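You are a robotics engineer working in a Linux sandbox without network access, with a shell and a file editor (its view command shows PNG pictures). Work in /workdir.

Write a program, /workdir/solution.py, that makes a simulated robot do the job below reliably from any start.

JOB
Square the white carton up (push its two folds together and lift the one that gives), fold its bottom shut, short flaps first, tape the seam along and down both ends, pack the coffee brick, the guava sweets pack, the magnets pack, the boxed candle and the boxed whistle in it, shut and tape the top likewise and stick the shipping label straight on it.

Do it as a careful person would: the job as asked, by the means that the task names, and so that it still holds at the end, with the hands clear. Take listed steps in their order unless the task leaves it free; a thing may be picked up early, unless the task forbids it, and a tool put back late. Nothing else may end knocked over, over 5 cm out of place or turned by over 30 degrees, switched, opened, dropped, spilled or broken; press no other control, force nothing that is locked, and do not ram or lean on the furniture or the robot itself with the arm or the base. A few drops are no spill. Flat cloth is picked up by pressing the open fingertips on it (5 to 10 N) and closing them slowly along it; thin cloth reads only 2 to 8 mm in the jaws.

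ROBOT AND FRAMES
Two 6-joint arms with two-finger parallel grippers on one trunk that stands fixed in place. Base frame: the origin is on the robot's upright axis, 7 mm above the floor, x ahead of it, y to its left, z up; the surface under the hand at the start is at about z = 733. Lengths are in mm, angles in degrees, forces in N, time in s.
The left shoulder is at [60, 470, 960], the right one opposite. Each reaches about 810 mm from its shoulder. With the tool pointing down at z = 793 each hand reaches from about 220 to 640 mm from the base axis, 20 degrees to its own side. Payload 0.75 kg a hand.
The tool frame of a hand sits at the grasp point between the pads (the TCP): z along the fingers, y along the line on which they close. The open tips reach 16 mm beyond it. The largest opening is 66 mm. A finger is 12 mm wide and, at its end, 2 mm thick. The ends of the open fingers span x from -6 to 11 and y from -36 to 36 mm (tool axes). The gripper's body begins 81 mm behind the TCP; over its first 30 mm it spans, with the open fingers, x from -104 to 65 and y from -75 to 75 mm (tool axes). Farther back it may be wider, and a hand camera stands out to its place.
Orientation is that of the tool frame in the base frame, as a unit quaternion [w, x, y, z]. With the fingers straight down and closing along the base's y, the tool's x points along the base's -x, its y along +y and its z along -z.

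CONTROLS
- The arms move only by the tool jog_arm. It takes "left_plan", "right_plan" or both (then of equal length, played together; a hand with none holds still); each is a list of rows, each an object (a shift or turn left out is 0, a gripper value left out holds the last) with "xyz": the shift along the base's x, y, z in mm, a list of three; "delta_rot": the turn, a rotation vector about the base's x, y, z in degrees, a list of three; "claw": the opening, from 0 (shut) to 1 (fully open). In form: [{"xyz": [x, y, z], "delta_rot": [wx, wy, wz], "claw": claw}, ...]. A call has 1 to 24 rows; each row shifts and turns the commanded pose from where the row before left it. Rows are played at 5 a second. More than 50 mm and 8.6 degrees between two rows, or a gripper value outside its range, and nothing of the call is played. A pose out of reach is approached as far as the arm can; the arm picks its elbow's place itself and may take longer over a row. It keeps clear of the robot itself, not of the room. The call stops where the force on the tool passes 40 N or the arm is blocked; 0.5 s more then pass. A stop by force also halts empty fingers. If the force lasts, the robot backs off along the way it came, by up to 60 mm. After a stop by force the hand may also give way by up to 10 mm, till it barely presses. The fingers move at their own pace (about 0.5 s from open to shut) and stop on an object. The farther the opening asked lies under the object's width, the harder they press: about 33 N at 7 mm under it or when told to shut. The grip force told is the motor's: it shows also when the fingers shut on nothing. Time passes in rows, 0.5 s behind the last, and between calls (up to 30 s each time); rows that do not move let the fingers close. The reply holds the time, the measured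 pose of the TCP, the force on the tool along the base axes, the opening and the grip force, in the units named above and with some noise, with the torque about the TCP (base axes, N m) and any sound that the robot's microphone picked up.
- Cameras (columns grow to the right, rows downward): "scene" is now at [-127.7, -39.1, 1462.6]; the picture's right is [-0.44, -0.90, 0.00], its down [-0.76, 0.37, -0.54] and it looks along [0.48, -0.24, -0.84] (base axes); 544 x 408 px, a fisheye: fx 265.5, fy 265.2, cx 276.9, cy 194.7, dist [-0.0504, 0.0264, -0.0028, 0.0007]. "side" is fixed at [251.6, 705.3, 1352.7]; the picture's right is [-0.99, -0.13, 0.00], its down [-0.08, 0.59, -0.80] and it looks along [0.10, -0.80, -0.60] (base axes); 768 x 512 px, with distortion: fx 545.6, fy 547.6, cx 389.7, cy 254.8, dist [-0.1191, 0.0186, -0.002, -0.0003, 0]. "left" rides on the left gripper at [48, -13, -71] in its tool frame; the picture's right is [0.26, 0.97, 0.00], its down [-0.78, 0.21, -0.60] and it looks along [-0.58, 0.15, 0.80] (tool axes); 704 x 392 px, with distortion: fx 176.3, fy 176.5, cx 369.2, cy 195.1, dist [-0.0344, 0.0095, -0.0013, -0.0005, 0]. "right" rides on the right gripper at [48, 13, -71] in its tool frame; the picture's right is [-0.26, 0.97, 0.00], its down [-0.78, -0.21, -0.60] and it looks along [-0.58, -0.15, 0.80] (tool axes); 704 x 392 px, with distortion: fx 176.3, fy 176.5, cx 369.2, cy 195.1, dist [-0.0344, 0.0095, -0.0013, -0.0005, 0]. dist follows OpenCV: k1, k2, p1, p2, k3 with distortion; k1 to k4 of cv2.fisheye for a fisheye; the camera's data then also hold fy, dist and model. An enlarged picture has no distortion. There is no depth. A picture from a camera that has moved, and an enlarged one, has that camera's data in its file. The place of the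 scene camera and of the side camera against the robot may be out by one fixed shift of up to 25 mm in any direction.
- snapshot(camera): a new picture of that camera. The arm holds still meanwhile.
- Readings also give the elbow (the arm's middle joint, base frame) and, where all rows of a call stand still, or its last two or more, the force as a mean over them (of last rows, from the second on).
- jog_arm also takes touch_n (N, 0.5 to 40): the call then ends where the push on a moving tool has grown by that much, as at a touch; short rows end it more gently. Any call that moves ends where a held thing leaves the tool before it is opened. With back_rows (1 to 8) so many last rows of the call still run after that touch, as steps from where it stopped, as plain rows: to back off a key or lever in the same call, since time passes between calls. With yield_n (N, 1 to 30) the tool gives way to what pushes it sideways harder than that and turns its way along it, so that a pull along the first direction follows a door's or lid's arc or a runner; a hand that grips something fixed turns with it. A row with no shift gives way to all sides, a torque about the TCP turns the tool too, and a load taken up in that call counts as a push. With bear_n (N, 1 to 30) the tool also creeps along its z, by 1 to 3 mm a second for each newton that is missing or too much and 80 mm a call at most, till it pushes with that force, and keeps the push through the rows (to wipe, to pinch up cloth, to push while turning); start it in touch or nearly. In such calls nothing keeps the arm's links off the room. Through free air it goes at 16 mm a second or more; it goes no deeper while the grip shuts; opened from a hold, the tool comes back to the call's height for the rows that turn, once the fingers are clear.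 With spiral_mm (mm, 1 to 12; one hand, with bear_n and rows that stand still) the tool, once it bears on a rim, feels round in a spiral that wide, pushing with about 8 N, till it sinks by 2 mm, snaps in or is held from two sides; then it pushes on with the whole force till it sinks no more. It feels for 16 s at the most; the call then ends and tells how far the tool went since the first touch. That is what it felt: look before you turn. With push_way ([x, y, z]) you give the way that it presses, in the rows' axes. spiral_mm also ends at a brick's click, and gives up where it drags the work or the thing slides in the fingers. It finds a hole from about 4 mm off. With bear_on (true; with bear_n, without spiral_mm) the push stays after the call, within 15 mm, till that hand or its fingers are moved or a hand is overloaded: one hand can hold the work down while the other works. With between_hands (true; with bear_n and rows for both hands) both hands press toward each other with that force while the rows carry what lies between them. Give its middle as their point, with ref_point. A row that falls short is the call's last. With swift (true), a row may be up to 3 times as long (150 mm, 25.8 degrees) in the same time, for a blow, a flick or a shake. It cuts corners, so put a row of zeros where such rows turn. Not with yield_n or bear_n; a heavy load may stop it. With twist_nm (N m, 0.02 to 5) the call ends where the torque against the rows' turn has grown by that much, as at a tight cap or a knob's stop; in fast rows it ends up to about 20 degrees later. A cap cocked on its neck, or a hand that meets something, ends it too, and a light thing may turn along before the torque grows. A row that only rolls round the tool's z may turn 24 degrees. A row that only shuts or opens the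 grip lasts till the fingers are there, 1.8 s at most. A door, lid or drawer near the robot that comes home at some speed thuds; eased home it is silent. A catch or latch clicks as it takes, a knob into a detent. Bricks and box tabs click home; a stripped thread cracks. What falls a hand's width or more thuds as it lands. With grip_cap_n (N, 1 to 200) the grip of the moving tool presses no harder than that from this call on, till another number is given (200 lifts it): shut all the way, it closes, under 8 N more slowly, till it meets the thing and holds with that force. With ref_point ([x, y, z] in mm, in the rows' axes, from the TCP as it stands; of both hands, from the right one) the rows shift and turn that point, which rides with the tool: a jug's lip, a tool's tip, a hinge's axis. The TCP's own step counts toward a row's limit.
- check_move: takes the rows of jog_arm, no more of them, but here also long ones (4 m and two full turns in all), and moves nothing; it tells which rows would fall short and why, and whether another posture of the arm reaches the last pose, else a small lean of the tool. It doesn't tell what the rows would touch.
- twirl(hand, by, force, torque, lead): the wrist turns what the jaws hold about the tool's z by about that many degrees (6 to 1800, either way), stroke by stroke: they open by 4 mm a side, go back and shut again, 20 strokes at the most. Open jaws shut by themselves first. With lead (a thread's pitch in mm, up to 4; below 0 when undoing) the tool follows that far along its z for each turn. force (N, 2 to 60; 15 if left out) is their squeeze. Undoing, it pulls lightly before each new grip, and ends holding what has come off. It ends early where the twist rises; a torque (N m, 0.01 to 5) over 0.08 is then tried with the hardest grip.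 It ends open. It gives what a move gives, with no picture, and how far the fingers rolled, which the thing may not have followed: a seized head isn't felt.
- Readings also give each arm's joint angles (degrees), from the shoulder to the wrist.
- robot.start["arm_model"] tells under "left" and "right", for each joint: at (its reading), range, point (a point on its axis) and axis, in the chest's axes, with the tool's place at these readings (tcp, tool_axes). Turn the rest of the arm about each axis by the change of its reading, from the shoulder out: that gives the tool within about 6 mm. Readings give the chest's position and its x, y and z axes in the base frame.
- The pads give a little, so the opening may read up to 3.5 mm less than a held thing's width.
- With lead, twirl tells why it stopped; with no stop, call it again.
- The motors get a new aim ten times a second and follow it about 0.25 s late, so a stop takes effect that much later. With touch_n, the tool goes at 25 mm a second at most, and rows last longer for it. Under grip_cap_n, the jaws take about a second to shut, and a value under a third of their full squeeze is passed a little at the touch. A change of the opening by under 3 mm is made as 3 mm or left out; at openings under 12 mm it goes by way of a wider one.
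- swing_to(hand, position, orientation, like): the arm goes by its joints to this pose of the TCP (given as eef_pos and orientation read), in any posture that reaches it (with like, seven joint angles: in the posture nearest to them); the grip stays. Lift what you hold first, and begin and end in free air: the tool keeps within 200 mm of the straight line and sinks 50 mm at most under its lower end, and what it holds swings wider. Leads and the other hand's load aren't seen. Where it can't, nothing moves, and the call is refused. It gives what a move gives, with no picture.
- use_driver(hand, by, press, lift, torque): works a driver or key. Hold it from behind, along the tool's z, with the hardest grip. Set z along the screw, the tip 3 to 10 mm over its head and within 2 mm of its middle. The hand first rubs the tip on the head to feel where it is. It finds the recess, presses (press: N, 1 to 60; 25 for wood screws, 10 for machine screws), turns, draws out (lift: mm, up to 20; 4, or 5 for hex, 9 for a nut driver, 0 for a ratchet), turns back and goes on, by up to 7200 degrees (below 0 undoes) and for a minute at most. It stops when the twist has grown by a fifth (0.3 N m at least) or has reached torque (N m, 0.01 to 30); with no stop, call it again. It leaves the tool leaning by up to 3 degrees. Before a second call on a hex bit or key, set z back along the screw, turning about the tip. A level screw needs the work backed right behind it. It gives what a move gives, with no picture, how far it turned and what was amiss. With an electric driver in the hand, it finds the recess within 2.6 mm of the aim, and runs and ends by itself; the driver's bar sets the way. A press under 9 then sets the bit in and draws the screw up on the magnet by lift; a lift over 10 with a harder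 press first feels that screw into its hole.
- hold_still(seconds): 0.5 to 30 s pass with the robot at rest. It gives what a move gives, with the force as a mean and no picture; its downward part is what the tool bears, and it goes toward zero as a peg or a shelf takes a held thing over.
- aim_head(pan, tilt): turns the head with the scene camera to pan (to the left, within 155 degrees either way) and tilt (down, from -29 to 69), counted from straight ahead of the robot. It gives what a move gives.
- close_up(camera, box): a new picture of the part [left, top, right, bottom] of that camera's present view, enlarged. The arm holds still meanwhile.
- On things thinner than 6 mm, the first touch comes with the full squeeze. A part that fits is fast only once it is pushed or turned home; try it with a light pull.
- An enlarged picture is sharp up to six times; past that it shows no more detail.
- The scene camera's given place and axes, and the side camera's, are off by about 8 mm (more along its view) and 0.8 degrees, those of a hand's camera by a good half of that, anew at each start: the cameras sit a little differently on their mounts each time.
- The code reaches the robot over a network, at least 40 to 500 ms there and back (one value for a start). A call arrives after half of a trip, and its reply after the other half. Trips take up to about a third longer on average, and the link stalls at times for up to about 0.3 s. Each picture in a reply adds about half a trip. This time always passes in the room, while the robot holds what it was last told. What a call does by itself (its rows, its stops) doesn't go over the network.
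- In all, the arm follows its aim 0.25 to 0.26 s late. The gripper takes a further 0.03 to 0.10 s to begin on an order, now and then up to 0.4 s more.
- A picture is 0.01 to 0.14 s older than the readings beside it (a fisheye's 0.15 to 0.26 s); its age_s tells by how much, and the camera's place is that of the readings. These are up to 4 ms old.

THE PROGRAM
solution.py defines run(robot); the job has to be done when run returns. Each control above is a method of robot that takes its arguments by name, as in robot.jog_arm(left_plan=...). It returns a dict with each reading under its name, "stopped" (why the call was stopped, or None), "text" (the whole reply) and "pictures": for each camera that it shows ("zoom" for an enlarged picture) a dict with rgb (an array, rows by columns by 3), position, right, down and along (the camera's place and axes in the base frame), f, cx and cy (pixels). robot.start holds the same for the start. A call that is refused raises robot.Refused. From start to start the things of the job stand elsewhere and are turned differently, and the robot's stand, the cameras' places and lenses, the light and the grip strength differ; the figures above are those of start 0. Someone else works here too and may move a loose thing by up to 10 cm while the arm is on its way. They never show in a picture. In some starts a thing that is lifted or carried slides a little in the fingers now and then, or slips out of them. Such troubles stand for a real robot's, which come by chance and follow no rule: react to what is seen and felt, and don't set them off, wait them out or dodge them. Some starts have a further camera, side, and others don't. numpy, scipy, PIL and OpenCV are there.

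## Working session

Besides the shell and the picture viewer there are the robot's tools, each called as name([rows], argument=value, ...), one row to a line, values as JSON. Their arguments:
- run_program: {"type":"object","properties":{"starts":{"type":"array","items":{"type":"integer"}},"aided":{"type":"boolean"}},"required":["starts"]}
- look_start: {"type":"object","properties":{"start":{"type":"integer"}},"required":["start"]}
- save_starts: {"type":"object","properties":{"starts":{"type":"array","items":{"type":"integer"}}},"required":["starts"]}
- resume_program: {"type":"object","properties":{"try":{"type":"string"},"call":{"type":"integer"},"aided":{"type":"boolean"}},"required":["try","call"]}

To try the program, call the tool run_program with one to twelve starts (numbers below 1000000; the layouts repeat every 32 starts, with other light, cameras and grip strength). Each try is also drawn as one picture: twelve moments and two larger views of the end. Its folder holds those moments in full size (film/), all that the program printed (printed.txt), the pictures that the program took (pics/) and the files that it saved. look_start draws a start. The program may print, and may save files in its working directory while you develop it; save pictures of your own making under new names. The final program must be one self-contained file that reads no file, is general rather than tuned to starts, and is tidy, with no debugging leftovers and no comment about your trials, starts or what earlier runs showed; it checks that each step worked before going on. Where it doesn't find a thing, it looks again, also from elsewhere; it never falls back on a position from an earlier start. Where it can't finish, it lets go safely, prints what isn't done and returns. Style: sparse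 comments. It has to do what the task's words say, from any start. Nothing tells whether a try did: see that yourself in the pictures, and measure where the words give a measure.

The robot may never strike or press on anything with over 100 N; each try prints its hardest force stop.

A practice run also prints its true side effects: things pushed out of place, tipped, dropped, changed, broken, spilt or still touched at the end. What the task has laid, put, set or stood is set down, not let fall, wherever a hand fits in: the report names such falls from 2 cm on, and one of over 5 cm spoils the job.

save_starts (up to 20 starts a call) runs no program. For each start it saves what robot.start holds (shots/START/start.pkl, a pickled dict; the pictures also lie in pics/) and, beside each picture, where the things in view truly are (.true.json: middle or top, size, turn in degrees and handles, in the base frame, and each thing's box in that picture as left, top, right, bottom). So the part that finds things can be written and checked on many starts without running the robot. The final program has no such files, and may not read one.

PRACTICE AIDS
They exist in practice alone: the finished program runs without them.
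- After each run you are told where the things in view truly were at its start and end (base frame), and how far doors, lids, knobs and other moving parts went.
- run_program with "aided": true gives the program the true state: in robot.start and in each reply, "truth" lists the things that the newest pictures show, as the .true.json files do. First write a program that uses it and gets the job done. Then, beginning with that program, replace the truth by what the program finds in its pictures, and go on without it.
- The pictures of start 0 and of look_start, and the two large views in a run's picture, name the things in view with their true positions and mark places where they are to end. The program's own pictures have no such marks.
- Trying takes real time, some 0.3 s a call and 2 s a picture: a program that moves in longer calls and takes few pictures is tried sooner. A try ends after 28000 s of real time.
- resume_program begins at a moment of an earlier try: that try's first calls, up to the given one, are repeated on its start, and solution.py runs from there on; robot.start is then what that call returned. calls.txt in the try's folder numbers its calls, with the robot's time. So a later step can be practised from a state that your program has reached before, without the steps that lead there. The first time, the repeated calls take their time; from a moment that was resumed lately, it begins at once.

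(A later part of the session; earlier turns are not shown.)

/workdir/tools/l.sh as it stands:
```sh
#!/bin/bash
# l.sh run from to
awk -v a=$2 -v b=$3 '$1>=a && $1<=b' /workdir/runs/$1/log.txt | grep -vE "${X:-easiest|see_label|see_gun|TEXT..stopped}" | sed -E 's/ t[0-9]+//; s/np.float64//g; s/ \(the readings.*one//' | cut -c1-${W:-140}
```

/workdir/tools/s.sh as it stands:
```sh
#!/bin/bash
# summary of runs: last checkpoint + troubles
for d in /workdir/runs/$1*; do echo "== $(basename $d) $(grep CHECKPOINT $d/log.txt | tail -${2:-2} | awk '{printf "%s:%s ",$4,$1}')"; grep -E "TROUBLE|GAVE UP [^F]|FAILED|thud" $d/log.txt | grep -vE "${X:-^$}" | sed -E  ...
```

run_program(starts=[90,91,92,93,94,95,96,97,98,99], aided=true)

```text
start 90: the program ran to its end; ended at 1742 s after 741 calls; force stops 0; side effects: none; picture: runs/110_start90/film.png
truly, at the start (base frame, mm): white carton middle [328.0, 127.0, 737.0], turned -88.0 degrees; coffee brick middle [263.0, 316.0, 753.0], turned 77.0 degrees; white carton inside top [283.0, 126.0, 824.0], turned -88.0 degrees; guava sweets pack middle [501.0, 290.0, 750.0], turned 170.0 degrees; magnets pack middle [332.0, 463.0, 747.0], turned -79.0 degrees; boxed candle middle [534.0, 440.0, 754.0], turned -81.0 degrees; boxed whistle middle [549.0, 101.0, 752.0], turned -11.0 degrees; shipping label middle [614.0, -105.0, 810.0], turned -82.0 degrees; red tape gun middle [488.0, -350.0, 764.0], turned 40.0 degrees; white carton left wall middle [326.0, 162.0, 744.0], turned to 2.0 degrees (shut 90.0, open 0.0); white carton left top flap middle [416.0, 166.0, 744.0], turned to 0.0 degrees (shut 90.0, open 0.0); white carton left bottom flap middle [236.0, 159.0, 744.0], turned to 0.0 degrees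 (shut 90.0, open 0.0); white carton front top flap middle [421.0, 131.0, 737.0], turned to 0.0 degrees (shut 90.0, open 0.0); white carton front bottom flap middle [234.0, 124.0, 737.0], turned to 0.0 degrees (shut 90.0, open 0.0); leaflet middle [722.0, 293.0, 868.0], turned -84.0 degrees
truly, at the end (base frame, mm): white carton middle [431.0, 34.0, 787.0], turned -74.0 degrees; coffee brick middle [364.0, 77.0, 760.0], turned -71.0 degrees; white carton inside top [348.0, 10.0, 743.0], turned -74.0 degrees; guava sweets pack middle [397.0, -33.0, 757.0], turned -73.0 degrees; magnets pack middle [364.0, 72.0, 790.0], turned 108.0 degrees; boxed candle middle [298.0, 52.0, 761.0], turned -74.0 degrees; boxed whistle middle [329.0, -43.0, 759.0], turned -65.0 degrees; shipping label middle [311.0, -8.0, 840.0], turned 17.0 degrees; red tape gun middle [479.0, -358.0, 764.0], turned 40.0 degrees
truly, parts that move: white carton left wall turns from 90 (shut) to 0 (open) degrees: 2 at the start, 2 to 92.2 on the way, 87.7 at the end; white carton left top flap turns from 90 (shut) to 0 (open) degrees: 0 at the start, -0.8 to 95.3 on the way, 89.9 at the end; white carton left bottom flap turns from 90 (shut) to 0 (open) degrees: 0 at the start, 0 to 94.7 on the way, 89.7 at the end; white carton front top flap turns from 90 (shut) to 0 (open) degrees: 0 at the start, -1.2 to 90.3 on the way, 90.1 at the end; white carton front bottom flap turns from 90 (shut) to 0 (open) degrees: 0 at the start, -2.8 to 90.3 on the way, 90 at the end; white carton right top flap turns from 90 (shut) to 0 (open) degrees: -0 at the start, -3.6 to 123.3 on the way, 89.9 at the end; white carton back wall turns from 90 (shut) to 0 (open) degrees: 178 at the start, 87.8 to 178 on the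 way, 92.3 at the end; white carton right wall turns from 90 (shut) to 0 (open) degrees: 2 at the start, 2 to 87.9 on the way, 87.7 at the end

start 91: the program ran to its end; ended at 1094 s after 576 calls; force stops 0; side effects: none; picture: runs/110_start91/film.png
truly, at the start (base frame, mm): white carton middle [360.0, -165.0, 741.0], turned -86.0 degrees; coffee brick middle [616.0, 36.0, 757.0], turned -13.0 degrees; white carton inside top [316.0, -168.0, 827.0], turned -86.0 degrees; guava sweets pack middle [655.0, 136.0, 754.0], turned -180.0 degrees; magnets pack middle [640.0, -85.0, 751.0], turned 106.0 degrees; boxed candle middle [353.0, 46.0, 758.0], turned -23.0 degrees; boxed whistle middle [502.0, 44.0, 756.0], turned 85.0 degrees; shipping label middle [596.0, -441.0, 814.0], turned -121.0 degrees; white carton back top flap middle [465.0, -328.0, 750.0], turned to 0.0 degrees (shut 90.0, open 0.0); white carton back wall middle [371.0, -334.0, 750.0], turned to 178.0 degrees (shut 90.0, open 0.0); white carton back bottom flap middle [277.0, -340.0, 750.0], turned to 0.0 degrees (shut 90.0, open 0.0); white carton front top flap middle [454.0, -159.0, 741.0], turned to 0.0 degrees (shut 90.0, open 0.0); white carton left top flap middle [448.0, -124.0, 748.0], turned to 0.0 degrees (shut 90.0, open 0.0); label feeder middle [619.0, -454.0, 776.0], turned -121.0 degrees; white carton left wall middle [358.0, -130.0, 748.0], turned to 2.0 degrees (shut 90.0, open 0.0); white carton front bottom flap middle [267.0, -171.0, 741.0], turned to 0.0 degrees (shut 90.0, open 0.0)
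truly, at the end (base frame, mm): white carton middle [447.0, 48.0, 791.0], turned -83.0 degrees; coffee brick middle [385.0, 98.0, 764.0], turned -82.0 degrees; white carton inside top [361.0, 37.0, 747.0], turned -83.0 degrees; guava sweets pack middle [407.0, -16.0, 761.0], turned 97.0 degrees; magnets pack middle [640.0, -85.0, 751.0], turned 106.0 degrees; boxed candle middle [316.0, 83.0, 765.0], turned 97.0 degrees; boxed whistle middle [324.0, -14.0, 763.0], turned -75.0 degrees; shipping label middle [596.0, -441.0, 814.0], turned -121.0 degrees; red tape gun middle [421.0, -587.0, 768.0], turned -10.0 degrees; white carton left top flap middle [346.0, 155.0, 881.0], turned to 0.0 degrees (shut 90.0, open 0.0)
truly, parts that move: white carton back top flap turns from 90 (shut) to 0 (open) degrees: 0 at the start, -0.5 to 2.2 on the way, -0 at the end; white carton back wall turns from 90 (shut) to 0 (open) degrees: 178 at the start, 84.1 to 178 on the way, 92.3 at the end; white carton back bottom flap turns from 90 (shut) to 0 (open) degrees: 0 at the start, -1.1 to 90.3 on the way, 90.2 at the end; white carton front top flap turns from 90 (shut) to 0 (open) degrees: 0 at the start, -2 to 1.2 on the way, -0.6 at the end; white carton left top flap turns from 90 (shut) to 0 (open) degrees: 0 at the start, 0 to 0 on the way, 0 at the end; white carton left wall turns from 90 (shut) to 0 (open) degrees: 2 at the start, 2 to 95.9 on the way, 87.7 at the end; white carton front bottom flap turns from 90 (shut) to 0 (open) degrees: 0 at the start, -2.8 to 90.3 on the way, 90 at the end; white carton left bottom flap turns from 90 (shut) to 0 (open) degrees: 0 at the start, 0 to 94.2 on the way, 89.7 at the end
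Failed('no hand can take the magnets pack to the carton')

start 92: the program ran to its end; ended at 1613 s after 756 calls; force stops 0; side effects: none; picture: runs/110_start92/film.png
truly, at the start (base frame, mm): white carton middle [420.0, -140.0, 733.0], turned -104.0 degrees; coffee brick middle [367.0, 105.0, 750.0], turned -104.0 degrees; white carton inside top [377.0, -129.0, 820.0], turned -104.0 degrees; guava sweets pack middle [454.0, 84.0, 747.0], turned -104.0 degrees; magnets pack middle [539.0, 53.0, 744.0], turned -102.0 degrees; boxed candle middle [653.0, 119.0, 751.0], turned 39.0 degrees; boxed whistle middle [597.0, -247.0, 749.0], turned -21.0 degrees; shipping label middle [576.0, -409.0, 807.0], turned -104.0 degrees; white carton back bottom flap middle [289.0, -282.0, 743.0], turned to 0.0 degrees (shut 90.0, open 0.0); white carton back wall middle [380.0, -305.0, 743.0], turned to 178.0 degrees (shut 90.0, open 0.0); white carton front bottom flap middle [329.0, -117.0, 733.0], turned to 0.0 degrees (shut 90.0, open 0.0); white carton back top flap middle [471.0, -327.0, 743.0], turned to 0.0 degrees (shut 90.0, open 0.0); white carton left bottom flap middle [341.0, -84.0, 740.0], turned to 0.0 degrees (shut 90.0, open 0.0); white carton left wall middle [429.0, -105.0, 740.0], turned to 2.0 degrees (shut 90.0, open 0.0); white carton front top flap middle [512.0, -162.0, 733.0], turned to 0.0 degrees (shut 90.0, open 0.0); white carton left top flap middle [516.0, -127.0, 740.0], turned to 0.0 degrees (shut 90.0, open 0.0)
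truly, at the end (base frame, mm): white carton middle [492.0, -48.0, 784.0], turned -72.0 degrees; coffee brick middle [424.0, -12.0, 757.0], turned -72.0 degrees; white carton inside top [410.0, -75.0, 739.0], turned -72.0 degrees; guava sweets pack middle [458.0, -118.0, 754.0], turned -72.0 degrees; magnets pack middle [426.0, -12.0, 787.0], turned 108.0 degrees; boxed candle middle [358.0, -39.0, 758.0], turned 108.0 degrees; boxed whistle middle [389.0, -127.0, 756.0], turned -65.0 degrees; shipping label middle [375.0, -91.0, 837.0], turned 19.0 degrees; red tape gun middle [350.0, -568.0, 761.0], turned -3.0 degrees
truly, parts that move: white carton back bottom flap turns from 90 (shut) to 0 (open) degrees: 0 at the start, -0.5 to 90.3 on the way, 90 at the end; white carton back wall turns from 90 (shut) to 0 (open) degrees: 178 at the start, 87.4 to 178 on the way, 92.3 at the end; white carton front bottom flap turns from 90 (shut) to 0 (open) degrees: 0 at the start, -2.9 to 90.3 on the way, 90 at the end; white carton back top flap turns from 90 (shut) to 0 (open) degrees: 0 at the start, -0.6 to 90.3 on the way, 90.2 at the end; white carton left bottom flap turns from 90 (shut) to 0 (open) degrees: 0 at the start, 0 to 95.6 on the way, 89.7 at the end; white carton left wall turns from 90 (shut) to 0 (open) degrees: 2 at the start, 2 to 92.7 on the way, 87.7 at the end; white carton front top flap turns from 90 (shut) to 0 (open) degrees: 0 at the start, -2.8 to 90.3 on the way, 90.2 at the end; white carton left top flap turns from 90 (shut) to 0 (open) degrees: 0 at the start, -0.1 to 94.5 on the way, 89.9 at the end

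start 93: the program ran to its end; ended at 1309 s after 615 calls; force stops 0; side effects: none; picture: runs/110_start93/film.png
truly, at the start (base frame, mm): white carton middle [438.0, 77.0, 739.0], turned -111.0 degrees; coffee brick middle [246.0, 283.0, 756.0], turned -76.0 degrees; white carton inside top [397.0, 93.0, 826.0], turned -111.0 degrees; guava sweets pack middle [327.0, 433.0, 753.0], turned 104.0 degrees; magnets pack middle [354.0, 306.0, 750.0], turned 115.0 degrees; boxed candle middle [458.0, 441.0, 757.0], turned -100.0 degrees; boxed whistle middle [653.0, 172.0, 755.0], turned -25.0 degrees; shipping label middle [633.0, -91.0, 813.0], turned -85.0 degrees; white carton back wall middle [376.0, -82.0, 749.0], turned to 178.0 degrees (shut 90.0, open 0.0); white carton back bottom flap middle [289.0, -47.0, 749.0], turned to 0.0 degrees (shut 90.0, open 0.0); white carton back top flap middle [464.0, -116.0, 749.0], turned to 0.0 degrees (shut 90.0, open 0.0); white carton front bottom flap middle [351.0, 111.0, 739.0], turned to 0.0 degrees (shut 90.0, open 0.0); white carton left wall middle [451.0, 109.0, 746.0], turned to 2.0 degrees (shut 90.0, open 0.0); white carton left bottom flap middle [367.0, 142.0, 746.0], turned to 0.0 degrees (shut 90.0, open 0.0); white carton front top flap middle [526.0, 42.0, 739.0], turned to 0.0 degrees (shut 90.0, open 0.0); white carton left top flap middle [535.0, 77.0, 746.0], turned to 0.0 degrees (shut 90.0, open 0.0)
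truly, at the end (base frame, mm): white carton middle [435.0, 65.0, 790.0], turned -75.0 degrees; coffee brick middle [371.0, 103.0, 763.0], turned 106.0 degrees; white carton inside top [351.0, 43.0, 745.0], turned -75.0 degrees; guava sweets pack middle [398.0, -2.0, 760.0], turned -74.0 degrees; magnets pack middle [372.0, 101.0, 793.0], turned 104.0 degrees; boxed candle middle [302.0, 83.0, 764.0], turned -75.0 degrees; shipping label middle [317.0, 30.0, 842.0], turned 14.0 degrees; red tape gun middle [506.0, -348.0, 767.0], turned 38.0 degrees
truly, parts that move: white carton back wall turns from 90 (shut) to 0 (open) degrees: 178 at the start, 84.2 to 178 on the way, 92.3 at the end; white carton back bottom flap turns from 90 (shut) to 0 (open) degrees: 0 at the start, -1 to 90.3 on the way, 90 at the end; white carton back top flap turns from 90 (shut) to 0 (open) degrees: 0 at the start, -0.5 to 90.3 on the way, 90.3 at the end; white carton front bottom flap turns from 90 (shut) to 0 (open) degrees: 0 at the start, -1.7 to 90.3 on the way, 90 at the end; white carton left wall turns from 90 (shut) to 0 (open) degrees: 2 at the start, 2 to 95.8 on the way, 87.7 at the end; white carton left bottom flap turns from 90 (shut) to 0 (open) degrees: 0 at the start, 0 to 95.2 on the way, 89.7 at the end; white carton front top flap turns from 90 (shut) to 0 (open) degrees: 0 at the start, -3.3 to 90.3 on the way, 90.2 at the end; white carton left top flap turns from 90 (shut) to 0 (open) degrees: 0 at the start, 0 to 94.5 on the way, 90 at the end

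start 94: the program ran to its end; ended at 1532 s after 690 calls; force stops 0; side effects: none; picture: runs/110_start94/film.png
truly, at the start (base frame, mm): white carton middle [368.0, -60.0, 733.0], turned -76.0 degrees; coffee brick middle [316.0, 168.0, 749.0], turned -97.0 degrees; white carton inside top [325.0, -71.0, 820.0], turned -76.0 degrees; guava sweets pack middle [392.0, 150.0, 746.0], turned -101.0 degrees; magnets pack middle [530.0, 173.0, 743.0], turned -165.0 degrees; boxed candle middle [540.0, 258.0, 750.0], turned 3.0 degrees; boxed whistle middle [653.0, 212.0, 748.0], turned -140.0 degrees; shipping label middle [601.0, -312.0, 807.0], turned -109.0 degrees; white carton left wall middle [360.0, -26.0, 740.0], turned to 2.0 degrees (shut 90.0, open 0.0); white carton front bottom flap middle [277.0, -83.0, 733.0], turned to 0.0 degrees (shut 90.0, open 0.0); white carton left bottom flap middle [272.0, -48.0, 740.0], turned to 0.0 degrees (shut 90.0, open 0.0); white carton back wall middle [410.0, -224.0, 743.0], turned to 178.0 degrees (shut 90.0, open 0.0); white carton back bottom flap middle [320.0, -247.0, 743.0], turned to 0.0 degrees (shut 90.0, open 0.0); white carton left top flap middle [447.0, -3.0, 740.0], turned to 0.0 degrees (shut 90.0, open 0.0); white carton front top flap middle [459.0, -36.0, 733.0], turned to 0.0 degrees (shut 90.0, open 0.0); white carton right wall middle [419.0, -258.0, 736.0], turned to 2.0 degrees (shut 90.0, open 0.0)
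truly, at the end (base frame, mm): white carton middle [451.0, -51.0, 784.0], turned -73.0 degrees; coffee brick middle [388.0, -16.0, 756.0], turned 107.0 degrees; white carton inside top [368.0, -75.0, 739.0], turned -73.0 degrees; guava sweets pack middle [417.0, -115.0, 753.0], turned -74.0 degrees; magnets pack middle [384.0, -16.0, 786.0], turned 106.0 degrees; boxed candle middle [317.0, -36.0, 757.0], turned -75.0 degrees; boxed whistle middle [346.0, -123.0, 755.0], turned -66.0 degrees; shipping label middle [332.0, -91.0, 836.0], turned 17.0 degrees; red tape gun middle [494.0, -535.0, 760.0], turned 2.0 degrees; white carton right top flap middle [390.0, -154.0, 831.0], turned to 89.9 degrees (shut 90.0, open 0.0); white carton right wall middle [403.0, -195.0, 784.0], turned to 87.7 degrees (shut 90.0, open 0.0)
truly, parts that move: white carton left wall turns from 90 (shut) to 0 (open) degrees: 2 at the start, 2 to 97.6 on the way, 87.7 at the end; white carton front bottom flap turns from 90 (shut) to 0 (open) degrees: 0 at the start, -2.1 to 90.3 on the way, 90 at the end; white carton left bottom flap turns from 90 (shut) to 0 (open) degrees: 0 at the start, 0 to 93.4 on the way, 89.7 at the end; white carton back wall turns from 90 (shut) to 0 (open) degrees: 178 at the start, 82.4 to 178 on the way, 92.3 at the end; white carton back bottom flap turns from 90 (shut) to 0 (open) degrees: 0 at the start, -0.7 to 90.3 on the way, 90 at the end; white carton left top flap turns from 90 (shut) to 0 (open) degrees: 0 at the start, 0 to 94.1 on the way, 89.9 at the end; white carton front top flap turns from 90 (shut) to 0 (open) degrees: 0 at the start, -1.4 to 90.3 on the way, 90.2 at the end; white carton right wall turns from 90 (shut) to 0 (open) degrees: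 2 at the start, 2 to 97.6 on the way, 87.7 at the end

start 95: the program ran to its end; ended at 1505 s after 636 calls; force stops 0; side effects: none; picture: runs/110_start95/film.png
truly, at the start (base frame, mm): white carton middle [374.0, -89.0, 734.0], turned -62.0 degrees; coffee brick middle [293.0, 126.0, 750.0], turned -81.0 degrees; white carton inside top [335.0, -109.0, 820.0], turned -62.0 degrees; guava sweets pack middle [381.0, 139.0, 747.0], turned -95.0 degrees; magnets pack middle [508.0, 183.0, 744.0], turned -61.0 degrees; boxed candle middle [478.0, 265.0, 751.0], turned 178.0 degrees; boxed whistle middle [550.0, 21.0, 749.0], turned -78.0 degrees; shipping label middle [667.0, -286.0, 807.0], turned -69.0 degrees; white carton back bottom flap middle [370.0, -283.0, 743.0], turned to 0.0 degrees (shut 90.0, open 0.0); white carton back wall middle [453.0, -239.0, 743.0], turned to 178.0 degrees (shut 90.0, open 0.0); white carton left top flap middle [438.0, -16.0, 740.0], turned to 0.0 degrees (shut 90.0, open 0.0); white carton left wall middle [358.0, -57.0, 740.0], turned to 2.0 degrees (shut 90.0, open 0.0); white carton front bottom flap middle [291.0, -132.0, 734.0], turned to 0.0 degrees (shut 90.0, open 0.0); white carton left bottom flap middle [278.0, -99.0, 740.0], turned to 0.0 degrees (shut 90.0, open 0.0); white carton front top flap middle [458.0, -45.0, 734.0], turned to 0.0 degrees (shut 90.0, open 0.0); white carton back top flap middle [536.0, -196.0, 743.0], turned to 0.0 degrees (shut 90.0, open 0.0)
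truly, at the end (base frame, mm): white carton middle [436.0, -59.0, 784.0], turned -73.0 degrees; coffee brick middle [368.0, -19.0, 757.0], turned 107.0 degrees; white carton inside top [353.0, -84.0, 740.0], turned -73.0 degrees; guava sweets pack middle [403.0, -129.0, 754.0], turned -74.0 degrees; boxed whistle middle [329.0, -130.0, 756.0], turned -67.0 degrees; shipping label middle [322.0, -102.0, 837.0], turned 17.0 degrees; red tape gun middle [489.0, -520.0, 761.0], turned 12.0 degrees; white carton right top flap middle [375.0, -163.0, 831.0], turned to 89.9 degrees (shut 90.0, open 0.0); white carton right wall middle [389.0, -204.0, 784.0], turned to 88.2 degrees (shut 90.0, open 0.0)
truly, parts that move: white carton back bottom flap turns from 90 (shut) to 0 (open) degrees: 0 at the start, -1.5 to 90.3 on the way, 90 at the end; white carton back wall turns from 90 (shut) to 0 (open) degrees: 178 at the start, 83.9 to 178 on the way, 91.8 at the end; white carton left top flap turns from 90 (shut) to 0 (open) degrees: 0 at the start, 0 to 94.8 on the way, 89.9 at the end; white carton left wall turns from 90 (shut) to 0 (open) degrees: 2 at the start, 2 to 96.1 on the way, 88.2 at the end; white carton front bottom flap turns from 90 (shut) to 0 (open) degrees: 0 at the start, -2 to 90.3 on the way, 90 at the end; white carton left bottom flap turns from 90 (shut) to 0 (open) degrees: 0 at the start, 0 to 95.5 on the way, 89.7 at the end; white carton front top flap turns from 90 (shut) to 0 (open) degrees: 0 at the start, -2.2 to 90.3 on the way, 90.2 at the end; white carton back top flap turns from 90 (shut) to 0 (open) degrees: 0 at the start, -0.8 to 90.3 on the way, 90.2 at the end

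start 96: the program ran to its end; ended at 959 s after 437 calls; force stops 0; side effects: order magnets is still touched; picture: runs/110_start96/film.png
truly, at the start (base frame, mm): white carton middle [329.0, -43.0, 742.0], turned -111.0 degrees; coffee brick middle [250.0, 196.0, 759.0], turned -95.0 degrees; white carton inside top [288.0, -27.0, 829.0], turned -111.0 degrees; guava sweets pack middle [334.0, 241.0, 756.0], turned -98.0 degrees; magnets pack middle [594.0, 80.0, 753.0], turned 8.0 degrees; boxed candle middle [519.0, 202.0, 760.0], turned 58.0 degrees; boxed whistle middle [550.0, -88.0, 758.0], turned -132.0 degrees; shipping label middle [621.0, -266.0, 816.0], turned -109.0 degrees; white carton left bottom flap middle [258.0, 22.0, 749.0], turned to 0.0 degrees (shut 90.0, open 0.0); white carton left wall middle [342.0, -10.0, 749.0], turned to 2.0 degrees (shut 90.0, open 0.0); white carton back wall middle [269.0, -201.0, 752.0], turned to 178.0 degrees (shut 90.0, open 0.0); white carton back bottom flap middle [181.0, -168.0, 752.0], turned to 0.0 degrees (shut 90.0, open 0.0); white carton front bottom flap middle [242.0, -9.0, 742.0], turned to 0.0 degrees (shut 90.0, open 0.0); white carton left top flap middle [426.0, -42.0, 749.0], turned to 0.0 degrees (shut 90.0, open 0.0); white carton back top flap middle [356.0, -235.0, 752.0], turned to 0.0 degrees (shut 90.0, open 0.0); white carton front top flap middle [417.0, -76.0, 742.0], turned to 0.0 degrees (shut 90.0, open 0.0)
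truly, at the end (base frame, mm): white carton middle [428.0, 30.0, 793.0], turned -82.0 degrees; coffee brick middle [369.0, 77.0, 766.0], turned 98.0 degrees; white carton inside top [342.0, 18.0, 749.0], turned -82.0 degrees; guava sweets pack middle [382.0, -32.0, 763.0], turned -83.0 degrees; magnets pack middle [350.0, 383.0, 821.0], turned 158.0 degrees; boxed candle middle [299.0, 64.0, 767.0], turned -86.0 degrees; boxed whistle middle [312.0, -31.0, 765.0], turned 99.0 degrees; shipping label middle [621.0, -266.0, 816.0], turned -109.0 degrees; white carton left top flap middle [326.0, 136.0, 883.0], turned to 0.0 degrees (shut 90.0, open 0.0); white carton left wall middle [326.0, 136.0, 793.0], turned to 87.8 degrees (shut 90.0, open 0.0); white carton left bottom flap middle [333.0, 93.0, 746.0], turned to 89.8 degrees (shut 90.0, open 0.0); red tape gun middle [346.0, -499.0, 770.0], turned -19.0 degrees; white carton front top flap middle [427.0, 30.0, 887.0], turned to 0.4 degrees (shut 90.0, open 0.0); white carton front bottom flap middle [385.0, 24.0, 742.0], turned to 90.0 degrees (shut 90.0, open 0.0); white carton back bottom flap middle [299.0, 6.0, 743.0], turned to 90.1 degrees (shut 90.0, open 0.0); white carton back wall middle [256.0, 1.0, 793.0], turned to 92.2 degrees (shut 90.0, open 0.0)
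truly, parts that move: white carton left bottom flap turns from 90 (shut) to 0 (open) degrees: 0 at the start, 0 to 93.1 on the way, 89.8 at the end; white carton left wall turns from 90 (shut) to 0 (open) degrees: 2 at the start, 2 to 91.9 on the way, 87.8 at the end; white carton back wall turns from 90 (shut) to 0 (open) degrees: 178 at the start, 88.1 to 178 on the way, 92.2 at the end; white carton back bottom flap turns from 90 (shut) to 0 (open) degrees: 0 at the start, -1 to 90.3 on the way, 90.1 at the end; white carton front bottom flap turns from 90 (shut) to 0 (open) degrees: 0 at the start, -2.4 to 90.1 on the way, 90 at the end; white carton left top flap turns from 90 (shut) to 0 (open) degrees: 0 at the start, 0 to 0 on the way, 0 at the end; white carton back top flap turns from 90 (shut) to 0 (open) degrees: 0 at the start, 0 to 2.1 on the way, 0.9 at the end; white carton front top flap turns from 90 (shut) to 0 (open) degrees: 0 at the start, -0.3 to 1 on the way, 0.4 at the end
Failed('the left arm does not reach')

start 97: the program ran to its end; ended at 1294 s after 663 calls; force stops 0; side effects: none; picture: runs/110_start97/film.png
truly, at the start (base frame, mm): white carton middle [433.0, -7.0, 747.0], turned -100.0 degrees; coffee brick middle [365.0, 309.0, 763.0], turned -56.0 degrees; white carton inside top [389.0, 1.0, 834.0], turned -100.0 degrees; guava sweets pack middle [524.0, 325.0, 760.0], turned 149.0 degrees; magnets pack middle [521.0, 165.0, 757.0], turned 177.0 degrees; boxed candle middle [633.0, 269.0, 764.0], turned 73.0 degrees; boxed whistle middle [641.0, 83.0, 762.0], turned -138.0 degrees; shipping label middle [708.0, -240.0, 821.0], turned -105.0 degrees; white carton front bottom flap middle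 [340.0, 9.0, 747.0], turned to 0.0 degrees (shut 90.0, open 0.0); white carton back bottom flap middle [311.0, -158.0, 757.0], turned to 0.0 degrees (shut 90.0, open 0.0); white carton left bottom flap middle [350.0, 43.0, 754.0], turned to 0.0 degrees (shut 90.0, open 0.0); white carton back wall middle [404.0, -174.0, 757.0], turned to 178.0 degrees (shut 90.0, open 0.0); white carton left wall middle [438.0, 28.0, 754.0], turned to 2.0 degrees (shut 90.0, open 0.0); white carton right bottom flap middle [309.0, -193.0, 750.0], turned to -0.0 degrees (shut 90.0, open 0.0); white carton right wall middle [398.0, -209.0, 750.0], turned to 2.0 degrees (shut 90.0, open 0.0); white carton front top flap middle [525.0, -22.0, 747.0], turned to 0.0 degrees (shut 90.0, open 0.0)
truly, at the end (base frame, mm): white carton middle [476.0, -27.0, 798.0], turned -77.0 degrees; coffee brick middle [413.0, 11.0, 770.0], turned 103.0 degrees; white carton inside top [391.0, -46.0, 753.0], turned -77.0 degrees; guava sweets pack middle [440.0, -97.0, 767.0], turned -78.0 degrees; magnets pack middle [425.0, 13.0, 800.0], turned -76.0 degrees; boxed candle middle [337.0, -14.0, 771.0], turned -78.0 degrees; boxed whistle middle [367.0, -96.0, 769.0], turned -73.0 degrees; shipping label middle [357.0, -59.0, 850.0], turned 13.0 degrees; red tape gun middle [466.0, -391.0, 774.0], turned 14.0 degrees
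truly, parts that move: white carton front bottom flap turns from 90 (shut) to 0 (open) degrees: 0 at the start, -2.3 to 90.3 on the way, 90 at the end; white carton back bottom flap turns from 90 (shut) to 0 (open) degrees: 0 at the start, -1 to 90.3 on the way, 90 at the end; white carton left bottom flap turns from 90 (shut) to 0 (open) degrees: 0 at the start, 0 to 94.3 on the way, 89.7 at the end; white carton back wall turns from 90 (shut) to 0 (open) degrees: 178 at the start, 82.4 to 178 on the way, 91.9 at the end; white carton left wall turns from 90 (shut) to 0 (open) degrees: 2 at the start, 2 to 97.6 on the way, 88.1 at the end; white carton right bottom flap turns from 90 (shut) to 0 (open) degrees: -0 at the start, -0 to 124.4 on the way, 89.7 at the end; white carton right wall turns from 90 (shut) to 0 (open) degrees: 2 at the start, 2 to 97.6 on the way, 88.1 at the end; white carton front top flap turns from 90 (shut) to 0 (open) degrees: 0 at the start, -1.3 to 90.3 on the way, 90.2 at the end

start 98: the program ran to its end; ended at 1031 s after 540 calls; force stops 0; side effects: none; picture: runs/110_start98/film.png
truly, at the start (base frame, mm): white carton middle [453.0, -2.0, 748.0], turned -112.0 degrees; coffee brick middle [497.0, 361.0, 765.0], turned -21.0 degrees; white carton inside top [412.0, 15.0, 835.0], turned -112.0 degrees; guava sweets pack middle [556.0, 197.0, 762.0], turned -33.0 degrees; magnets pack middle [701.0, 251.0, 759.0], turned 147.0 degrees; boxed candle middle [618.0, -65.0, 766.0], turned -140.0 degrees; boxed whistle middle [673.0, 162.0, 764.0], turned -53.0 degrees; shipping label middle [642.0, -284.0, 822.0], turned -108.0 degrees; white carton left bottom flap middle [383.0, 64.0, 755.0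], turned to 0.0 degrees (shut 90.0, open 0.0); white carton front bottom flap middle [366.0, 33.0, 748.0], turned to 0.0 degrees (shut 90.0, open 0.0); white carton left wall middle [466.0, 31.0, 755.0], turned to 2.0 degrees (shut 90.0, open 0.0); red tape gun middle [490.0, -462.0, 776.0], turned 10.0 degrees; white carton left top flap middle [550.0, -3.0, 755.0], turned to 0.0 degrees (shut 90.0, open 0.0); white carton front top flap middle [540.0, -37.0, 748.0], turned to 0.0 degrees (shut 90.0, open 0.0)
truly, at the end (base frame, mm): white carton middle [489.0, 63.0, 799.0], turned -84.0 degrees; coffee brick middle [431.0, 108.0, 772.0], turned -83.0 degrees; white carton inside top [403.0, 53.0, 754.0], turned -84.0 degrees; guava sweets pack middle [446.0, -3.0, 769.0], turned 95.0 degrees; magnets pack middle [647.0, 229.0, 759.0], turned 142.0 degrees; boxed candle middle [361.0, 101.0, 773.0], turned -85.0 degrees; boxed whistle middle [375.0, 6.0, 771.0], turned -82.0 degrees; shipping label middle [642.0, -284.0, 822.0], turned -108.0 degrees; white carton left top flap middle [390.0, 171.0, 889.0], turned to 0.0 degrees (shut 90.0, open 0.0); red tape gun middle [491.0, -464.0, 776.0], turned 10.0 degrees; white carton left wall middle [390.0, 171.0, 799.0], turned to 87.7 degrees (shut 90.0, open 0.0)
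truly, parts that move: white carton left bottom flap turns from 90 (shut) to 0 (open) degrees: 0 at the start, 0 to 94.8 on the way, 89.8 at the end; white carton front bottom flap turns from 90 (shut) to 0 (open) degrees: 0 at the start, -2.4 to 90.3 on the way, 90.1 at the end; white carton left wall turns from 90 (shut) to 0 (open) degrees: 2 at the start, 2 to 95.5 on the way, 87.7 at the end; white carton left top flap turns from 90 (shut) to 0 (open) degrees: 0 at the start, 0 to 0 on the way, 0 at the end; white carton front top flap turns from 90 (shut) to 0 (open) degrees: 0 at the start, -0.2 to 2.2 on the way, 0.9 at the end; white carton right top flap turns from 90 (shut) to 0 (open) degrees: -0 at the start, -0 to -0 on the way, 0 at the end; white carton right wall turns from 90 (shut) to 0 (open) degrees: 2 at the start, 2 to 89.6 on the way, 87.7 at the end; white carton back top flap turns from 90 (shut) to 0 (open) degrees: 0 at the start, 0 to 1.6 on the way, 0.5 at the end
Failed('the left arm does not reach')

start 99: the program ran to its end; ended at 1548 s after 745 calls; force stops 2, the hardest at 48 N; side effects: none; picture: runs/110_start99/film.png
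truly, at the start (base frame, mm): coffee brick middle [263.0, 264.0, 752.0], turned -90.0 degrees; white carton inside top [272.0, -26.0, 823.0], turned -63.0 degrees; guava sweets pack middle [382.0, 252.0, 749.0], turned 37.0 degrees; magnets pack middle [495.0, 36.0, 746.0], turned -13.0 degrees; boxed candle middle [575.0, 271.0, 753.0], turned -36.0 degrees; boxed whistle middle [605.0, 118.0, 751.0], turned 179.0 degrees; shipping label middle [620.0, -257.0, 809.0], turned -81.0 degrees; white carton back wall middle [388.0, -158.0, 746.0], turned to 178.0 degrees (shut 90.0, open 0.0); white carton back top flap middle [472.0, -116.0, 746.0], turned to 0.0 degrees (shut 90.0, open 0.0); white carton right top flap middle [484.0, -149.0, 739.0], turned to -0.0 degrees (shut 90.0, open 0.0); white carton back bottom flap middle [304.0, -200.0, 746.0], turned to 0.0 degrees (shut 90.0, open 0.0); white carton front top flap middle [396.0, 36.0, 736.0], turned to 0.0 degrees (shut 90.0, open 0.0); white carton left wall middle [296.0, 25.0, 743.0], turned to 2.0 degrees (shut 90.0, open 0.0); white carton left top flap middle [376.0, 66.0, 743.0], turned to 0.0 degrees (shut 90.0, open 0.0); white carton front bottom flap middle [228.0, -48.0, 736.0], turned to 0.0 degrees (shut 90.0, open 0.0); white carton left bottom flap middle [216.0, -15.0, 743.0], turned to 0.0 degrees (shut 90.0, open 0.0)
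truly, at the end (base frame, mm): white carton middle [438.0, -19.0, 787.0], turned -70.0 degrees; coffee brick middle [372.0, 20.0, 759.0], turned 112.0 degrees; white carton inside top [356.0, -48.0, 742.0], turned -70.0 degrees; guava sweets pack middle [413.0, -89.0, 756.0], turned 107.0 degrees; magnets pack middle [374.0, 14.0, 789.0], turned 109.0 degrees; boxed candle middle [302.0, -10.0, 760.0], turned 105.0 degrees; boxed whistle middle [339.0, -99.0, 758.0], turned 121.0 degrees; shipping label middle [321.0, -66.0, 839.0], turned 17.0 degrees; red tape gun middle [367.0, -376.0, 763.0], turned 6.0 degrees
truly, parts that move: white carton back wall turns from 90 (shut) to 0 (open) degrees: 178 at the start, 83.5 to 178 on the way, 91.4 at the end; white carton back top flap turns from 90 (shut) to 0 (open) degrees: 0 at the start, -0.6 to 90.3 on the way, 90.2 at the end; white carton right top flap turns from 90 (shut) to 0 (open) degrees: -0 at the start, -4.1 to 121.1 on the way, 90 at the end; white carton back bottom flap turns from 90 (shut) to 0 (open) degrees: 0 at the start, -1.3 to 90.3 on the way, 90 at the end; white carton front top flap turns from 90 (shut) to 0 (open) degrees: 0 at the start, -1.1 to 90.3 on the way, 90.2 at the end; white carton left wall turns from 90 (shut) to 0 (open) degrees: 2 at the start, 2 to 96.5 on the way, 88.6 at the end; white carton left top flap turns from 90 (shut) to 0 (open) degrees: 0 at the start, 0 to 90.7 on the way, 89.9 at the end; white carton front bottom flap turns from 90 (shut) to 0 (open) degrees: 0 at the start, -2.7 to 90.3 on the way, 90 at the end
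```

```bash
cd /workdir; tools/s.sh 110; for s in 91 96 98; do echo == $s; grep -E " plan| picked" runs/110_start$s/log.txt | sed -E 's/ t[0-9]+//; s/np.float64//g' | grep -v slide| cut -c1-130; done
```

```text
== 110_start90 label:739 tidy:741 
209 no free way for the right arm tape_seam>lay_tape>fly>travel:811
570 the tape does not cover the seam and both ends tape_seam:2639
== 110_start91 tape1:312 flip:338 
456 no hand can take the magnets pack to the carton fill:2651
483 no hand can take the magnets pack to the carton fill:2651
510 no hand can take the magnets pack to the carton fill:2651
537 no hand can take the magnets pack to the carton fill:2651
564 no hand can take the magnets pack to the carton fill:2651
== 110_start92 label:754 tidy:756 
== 110_start93 label:613 tidy:615 
272 the coffee brick is not in the fingers fill>pack_one>pick:2339
370 a move was stopped in row 5 (left hand): the held thing left the tool fill>pack_one>pick>line>move:324
== 110_start94 label:688 tidy:690 
51 a move was stopped in row 6 (left hand): the held thing left the tool make_room>move_aside>pick>line>move:324
71 a move was stopped in row 6 (left hand): the held thing left the tool make_room>move_aside>pick>line>move:324
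== 110_start95 label:634 tidy:636 
== 110_start96 tape1:311 flip:336 
426 the left arm does not reach fill>pack_one>move_aside>put>line>stroke>__init__:276
428 the left arm does not reach recover>put>fly:1316
430 the left arm does not reach recover>put>fly:1316
432 the left arm does not reach recover>put>fly:1316
434 the left arm does not reach recover>put>fly:1316
== 110_start97 label:661 tidy:663 
== 110_start98 tape1:308 flip:329 
445 see_thing 0/57! FAILED
445 the magnets pack is not to be seen fill>pack_one>move_aside>pick>see_thing:1435
487 the magnets pack is not in the fingers fill>pack_one>move_aside>pick:2339
504 the magnets pack is not in the fingers fill>pack_one>move_aside>pick:2339
516 the left arm does not reach fill>pack_one>move_aside>pick>line>stroke>__init__:276
529 the left arm does not reach fill>pack_one>pick>line>stroke>__init__:276
== 110_start99 label:743 tidy:745 
94 a move was stopped in row 6 (left hand): the force on the tool passed its limit at 48 N  make_room>move_aside>pick>line>move:324
128 a move was stopped in row 2 (left hand): the force on the tool passed its limit at 42 N  make_room>move_aside>pick>settle>move:324
568 a move was stopped in row 15 (right hand): the held thing left the tool tape_seam>pick_gun>line>move:324
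== 91
43 plan {'squaring': (384, -160, 82), 'work': (365, -140, 108.0), 'packing': (365, 33.0, 97)}
44 plan aside boxed can left (0, 0, 0, 0, 0) (355 44) (385 355)
51 picked boxed candle 39.70 [-2.   1.7 -3.1  0.1  0.2  0.1]
66 plan aside boxed whi left (0, -15, 0, 0, 0) (504 43) (355 265)
76 picked boxed whistle 44.50 [ 0.6  0.   2.3 -0.  -0.3  0.1]
88 plan aside coffee br left (0, -45, -0.2, 0, 0) (618 35) (505 265)
99 picked coffee brick 54.70 [ 0.9 -1.   5.1 -0.4 -0.3 -0. ]
110 plan left ['magnets pack']
338 plan coffee br l (0, 20) 3
350 picked coffee brick 54.70 [ 0.8  0.7  0.6  0.  -0.  -0. ]
361 plan boxed can l (0, 10) 4
367 picked boxed candle 39.70 [-2.8  0.9 -0.4  0.3  0.3 -0.1]
378 plan boxed whi l (0, 20) 1
385 picked boxed whistle 44.50 [-0.7  0.8 -1.   0.3  0.2 -0.1]
396 plan aside guava swe left (180, 30, -0.2, 0, 0) (657 136) (385 340)
410 picked guava sweets pack 49.40 [-0.4  0.3 -1.7  0.   0.2 -0.1]
423 plan guava swe l (180, 20) 6
429 picked guava sweets pack 49.40 [-2.1 -0.3 -1.4  0.1  0.3 -0. ]
== 96
43 plan {'squaring': (366, -120, 78), 'work': (365, -140, 108.0), 'packing': (335, 15.0, 97)}
44 plan aside boxed whi right (0, -15, 0, 0, 0) (556 -84) (310 45)
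55 picked boxed whistle 44.40 [ 0.7 -0.1  3.2  0.4 -0.1 -0.3]
66 plan aside boxed whi left (180, 0, 0, 0, 0) (313 41) (325 415)
73 picked boxed whistle 44.40 [-0.7  1.5 -2.3  0.5  0.  -0. ]
87 plan aside coffee br left (0, 0, 0, 0, 0) (256 197) (415 370)
97 picked coffee brick 54.70 [ 2.6 -1.7  2.1 -0.4 -0.3 -0.1]
107 plan left []
336 plan coffee br l (0, 20) 3
346 picked coffee brick 54.70 [-0.3 -0.2 -1.5  0.2  0.1 -0.4]
355 plan guava swe l (180, -30) 3
362 picked guava sweets pack 49.20 [ 0.6  1.1 -0.4  0.1 -0.3  0.3]
372 plan boxed can l (0, 10) 4
379 picked boxed candle 39.60 [-0.4  1.  -1.1 -0.1  0.1  0.1]
391 plan boxed whi l (180, 20) 5
399 picked boxed whistle 44.40 [-0.5 -0.3 -0.4  0.1 -0.1  0.1]
409 plan aside magnets p left (0, -30, 0, -12, -11) (599 83) (355 385)
421 picked magnets pack 52.60 [ 1.9 -1.9  2.9 -0.3 -0.7 -0.3]
== 98
43 plan {'squaring': (408, -80, 74), 'work': (375, -140, 108.0), 'packing': (395, 51.0, 97)}
44 plan aside boxed can right (0, -45, 0, 0, 0) (621 -59) (370 15)
56 picked boxed candle 39.70 [ 0.1 -0.9 -0.4 -0.1  0.3 -0.3]
68 plan aside boxed can left (180, 0, 0, 0, 0) (372 18) (445 475)
78 picked boxed candle 39.70 [ 0.7 -2.2  1.6 -0.3 -0.3  0. ]
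88 plan aside guava swe left (180, 0, 0, 0, 0) (556 202) (415 280)
94 picked guava sweets pack 49.30 [-0.1  0.4 -0.3  0.   0.  -0.2]
105 plan left []
329 plan coffee br l (180, 20) 3
344 picked coffee brick 54.70 [ 0.  -0.1  1.7 -0.1 -0.2  0.1]
355 plan guava swe l (180, 20) 4
362 picked guava sweets pack 49.40 [ 1.8 -0.1 -1.3  0.3  0.   0.3]
374 plan boxed can l (180, 10) 0
386 picked boxed candle 39.70 [-0.2  0.  -1.   0.1  0.   0.2]
400 plan aside boxed whi left (0, 45, 0, 0, 0) (674 167) (415 400)
408 picked boxed whistle 44.50 [ 1.3 -0.7  1.1 -0.  -0.5  0.1]
420 plan boxed whi l (0, 20) 5
430 picked boxed whistle 44.30 [ 1.7 -0.6  1.2 -0.  -0.3 -0.2]
442 plan aside magnets p left (0, 30, 0, 0, 0) (699 256) (415 385)
479 plan aside magnets p left (0, 30, 0, 0, 0) (593 250) (415 385)
487 picked magnets pack 0.00 [-1.2 -1.2 -3.3 -0.3  0.3 -0.3]
497 plan aside magnets p left (0, 45, 0, 0, 0) (602 246) (415 385)
504 picked magnets pack 0.00 [-0.9  2.2 -4.1 -0.1  0.4 -0.1]
513 plan aside magnets p left (180, -45, 0, 0, 0) (610 239) (445 400)
525 plan magnets p l (180, -20) 0
```

```bash
cd /workdir && X="easiest|see_label|see_gun|see_carton" W=170 tools/l.sh 110_start98 440 540; echo; X="easiest|see_label|see_gun|see_carton" W=170 tools/l.sh 110_start96 405 430; grep -n "def see_thing" -A12 exp/lib1.py; grep -n "THINGS =" -A4 src/*.py
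```

```text
442 boxed whistle  in K (-40 34 -29) want (-40 33 -20) yaw 1.79 tilt 0 e (1 0 -2 0 0 0) 53.30 carton (-1 1 0)
442 plan aside magnets p left (0, 30, 0, 0, 0) (699 256) (415 385)
445 see_thing 0/57! FAILED
445 TROUBLE the magnets pack is not to be seen fill:2649>pack_one:2488>move_aside:2448>pick:2329>see_thing:1435
479 see_thing 0/29! 21/25! 15/39! 0/26! 0/24! 22/31! 11/37! 0/38! 0/52! 29/33 magnets p (-39 2 22; 71.3) (24 50)
479 plan aside magnets p left (0, 30, 0, 0, 0) (593 250) (415 385)
483 see_thing 31/45 magnets p (-32 3 18; 73.2) (24 50)
487 picked magnets pack 0.00 [-1.2 -1.2 -3.3 -0.3  0.3 -0.3]
487 TROUBLE the magnets pack is not in the fingers fill:2649>pack_one:2488>move_aside:2448>pick:2339
497 see_thing 23/23 magnets p (-36 4 19; 71.3) (24 50)
497 plan aside magnets p left (0, 45, 0, 0, 0) (602 246) (415 385)
501 see_thing 27/42 magnets p (-33 5 17; 70.3) (24 50)
504 picked magnets pack 0.00 [-0.9  2.2 -4.1 -0.1  0.4 -0.1]
504 TROUBLE the magnets pack is not in the fingers fill:2649>pack_one:2488>move_aside:2448>pick:2339
513 see_thing 15/16 magnets p (-37 5 19; 70.3) (24 50)
513 plan aside magnets p left (180, -45, 0, 0, 0) (610 239) (445 400)
516 see_thing 27/45 magnets p (-29 1 18; 85.6) (24 50)
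516 TROUBLE the left arm does not reach fill:2649>pack_one:2488>move_aside:2448>pick:2332>line:385>stroke:288>__init__:276
525 see_thing 15/15 magnets p (-40 -11 20; 85.6) (50 24)
525 plan magnets p l (180, -20) 0
529 see_thing 27/49 magnets p (-15 -3 0; -90.0) (50 24)
529 TROUBLE the left arm does not reach fill:2649>pack_one:2484>pick:2332>line:385>stroke:288>__init__:276
539 see_thing 18/19 magnets p (-2 -1 0; 0.7) (50 24)
540 GAVE UP Failed('the left arm does not reach') main:2911>attempt:2708>attempt:2704>fill:2649>pack_one:2484>pick:2332>line:385>stroke:288>__init__:276
540 END real 1632

405 see_held 31/45 boxed whi (-3 -0 -6; -0.6) slid (1 1 4 0 0 1)
409 boxed whistle  in K (-41 38 -29) want (-40 33 -20) yaw 2.10 tilt 0 e (-2 -3 -4 0 0 0) 53.30 carton (-3 1 1)
409 plan aside magnets p left (0, -30, 0, -12, -11) (599 83) (355 385)
413 see_thing 36/36 magnets p (1 -1 -1; 0.5) (50 24)
421 picked magnets pack 52.60 [ 1.9 -1.9  2.9 -0.3 -0.7 -0.3]
426 see_held 47/61 magnets p (1 -4 3; -0.7) slid (3 0 1 -12 -3 -7)
426 TROUBLE the left arm does not reach fill:2649>pack_one:2488>move_aside:2448>put:2352>line:385>stroke:288>__init__:276
428 TROUBLE the left arm does not reach recover:2693>put:2349>fly:1316
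430 TROUBLE the left arm does not reach recover:2693>put:2349>fly:1316
src/g_sight.py:4:THINGS = {"coffee brick": ((100, 55, 36), "red"), "guava sweets pack": ((100, 50, 30), "pink"), "boxed candle": ((85, 40, 38), "yellow"),
src/g_sight.py-5-          "boxed whistle": ((60, 45, 34), "green"), "magnets pack": ((70, 50, 24), "blue")}
src/g_sight.py-6-GUN_SOLIDS = [block((127, 20.5, 31), "red", (-88, -17, 29), 11), Solid(circle(36, 8, 54.5), 5, 54, "tape"),
src/g_sight.py-7-              Solid([*circle(141, -52, 12.5, 10), (75, -25), (80, 0)], 5, 53, "tape"),
src/g_sight.py-8-              Solid(circle(36, 8, 37.5), 53, 54.3, "red"), Solid(circle(141, -52, 12, 10), 54, 58, "black")]
```

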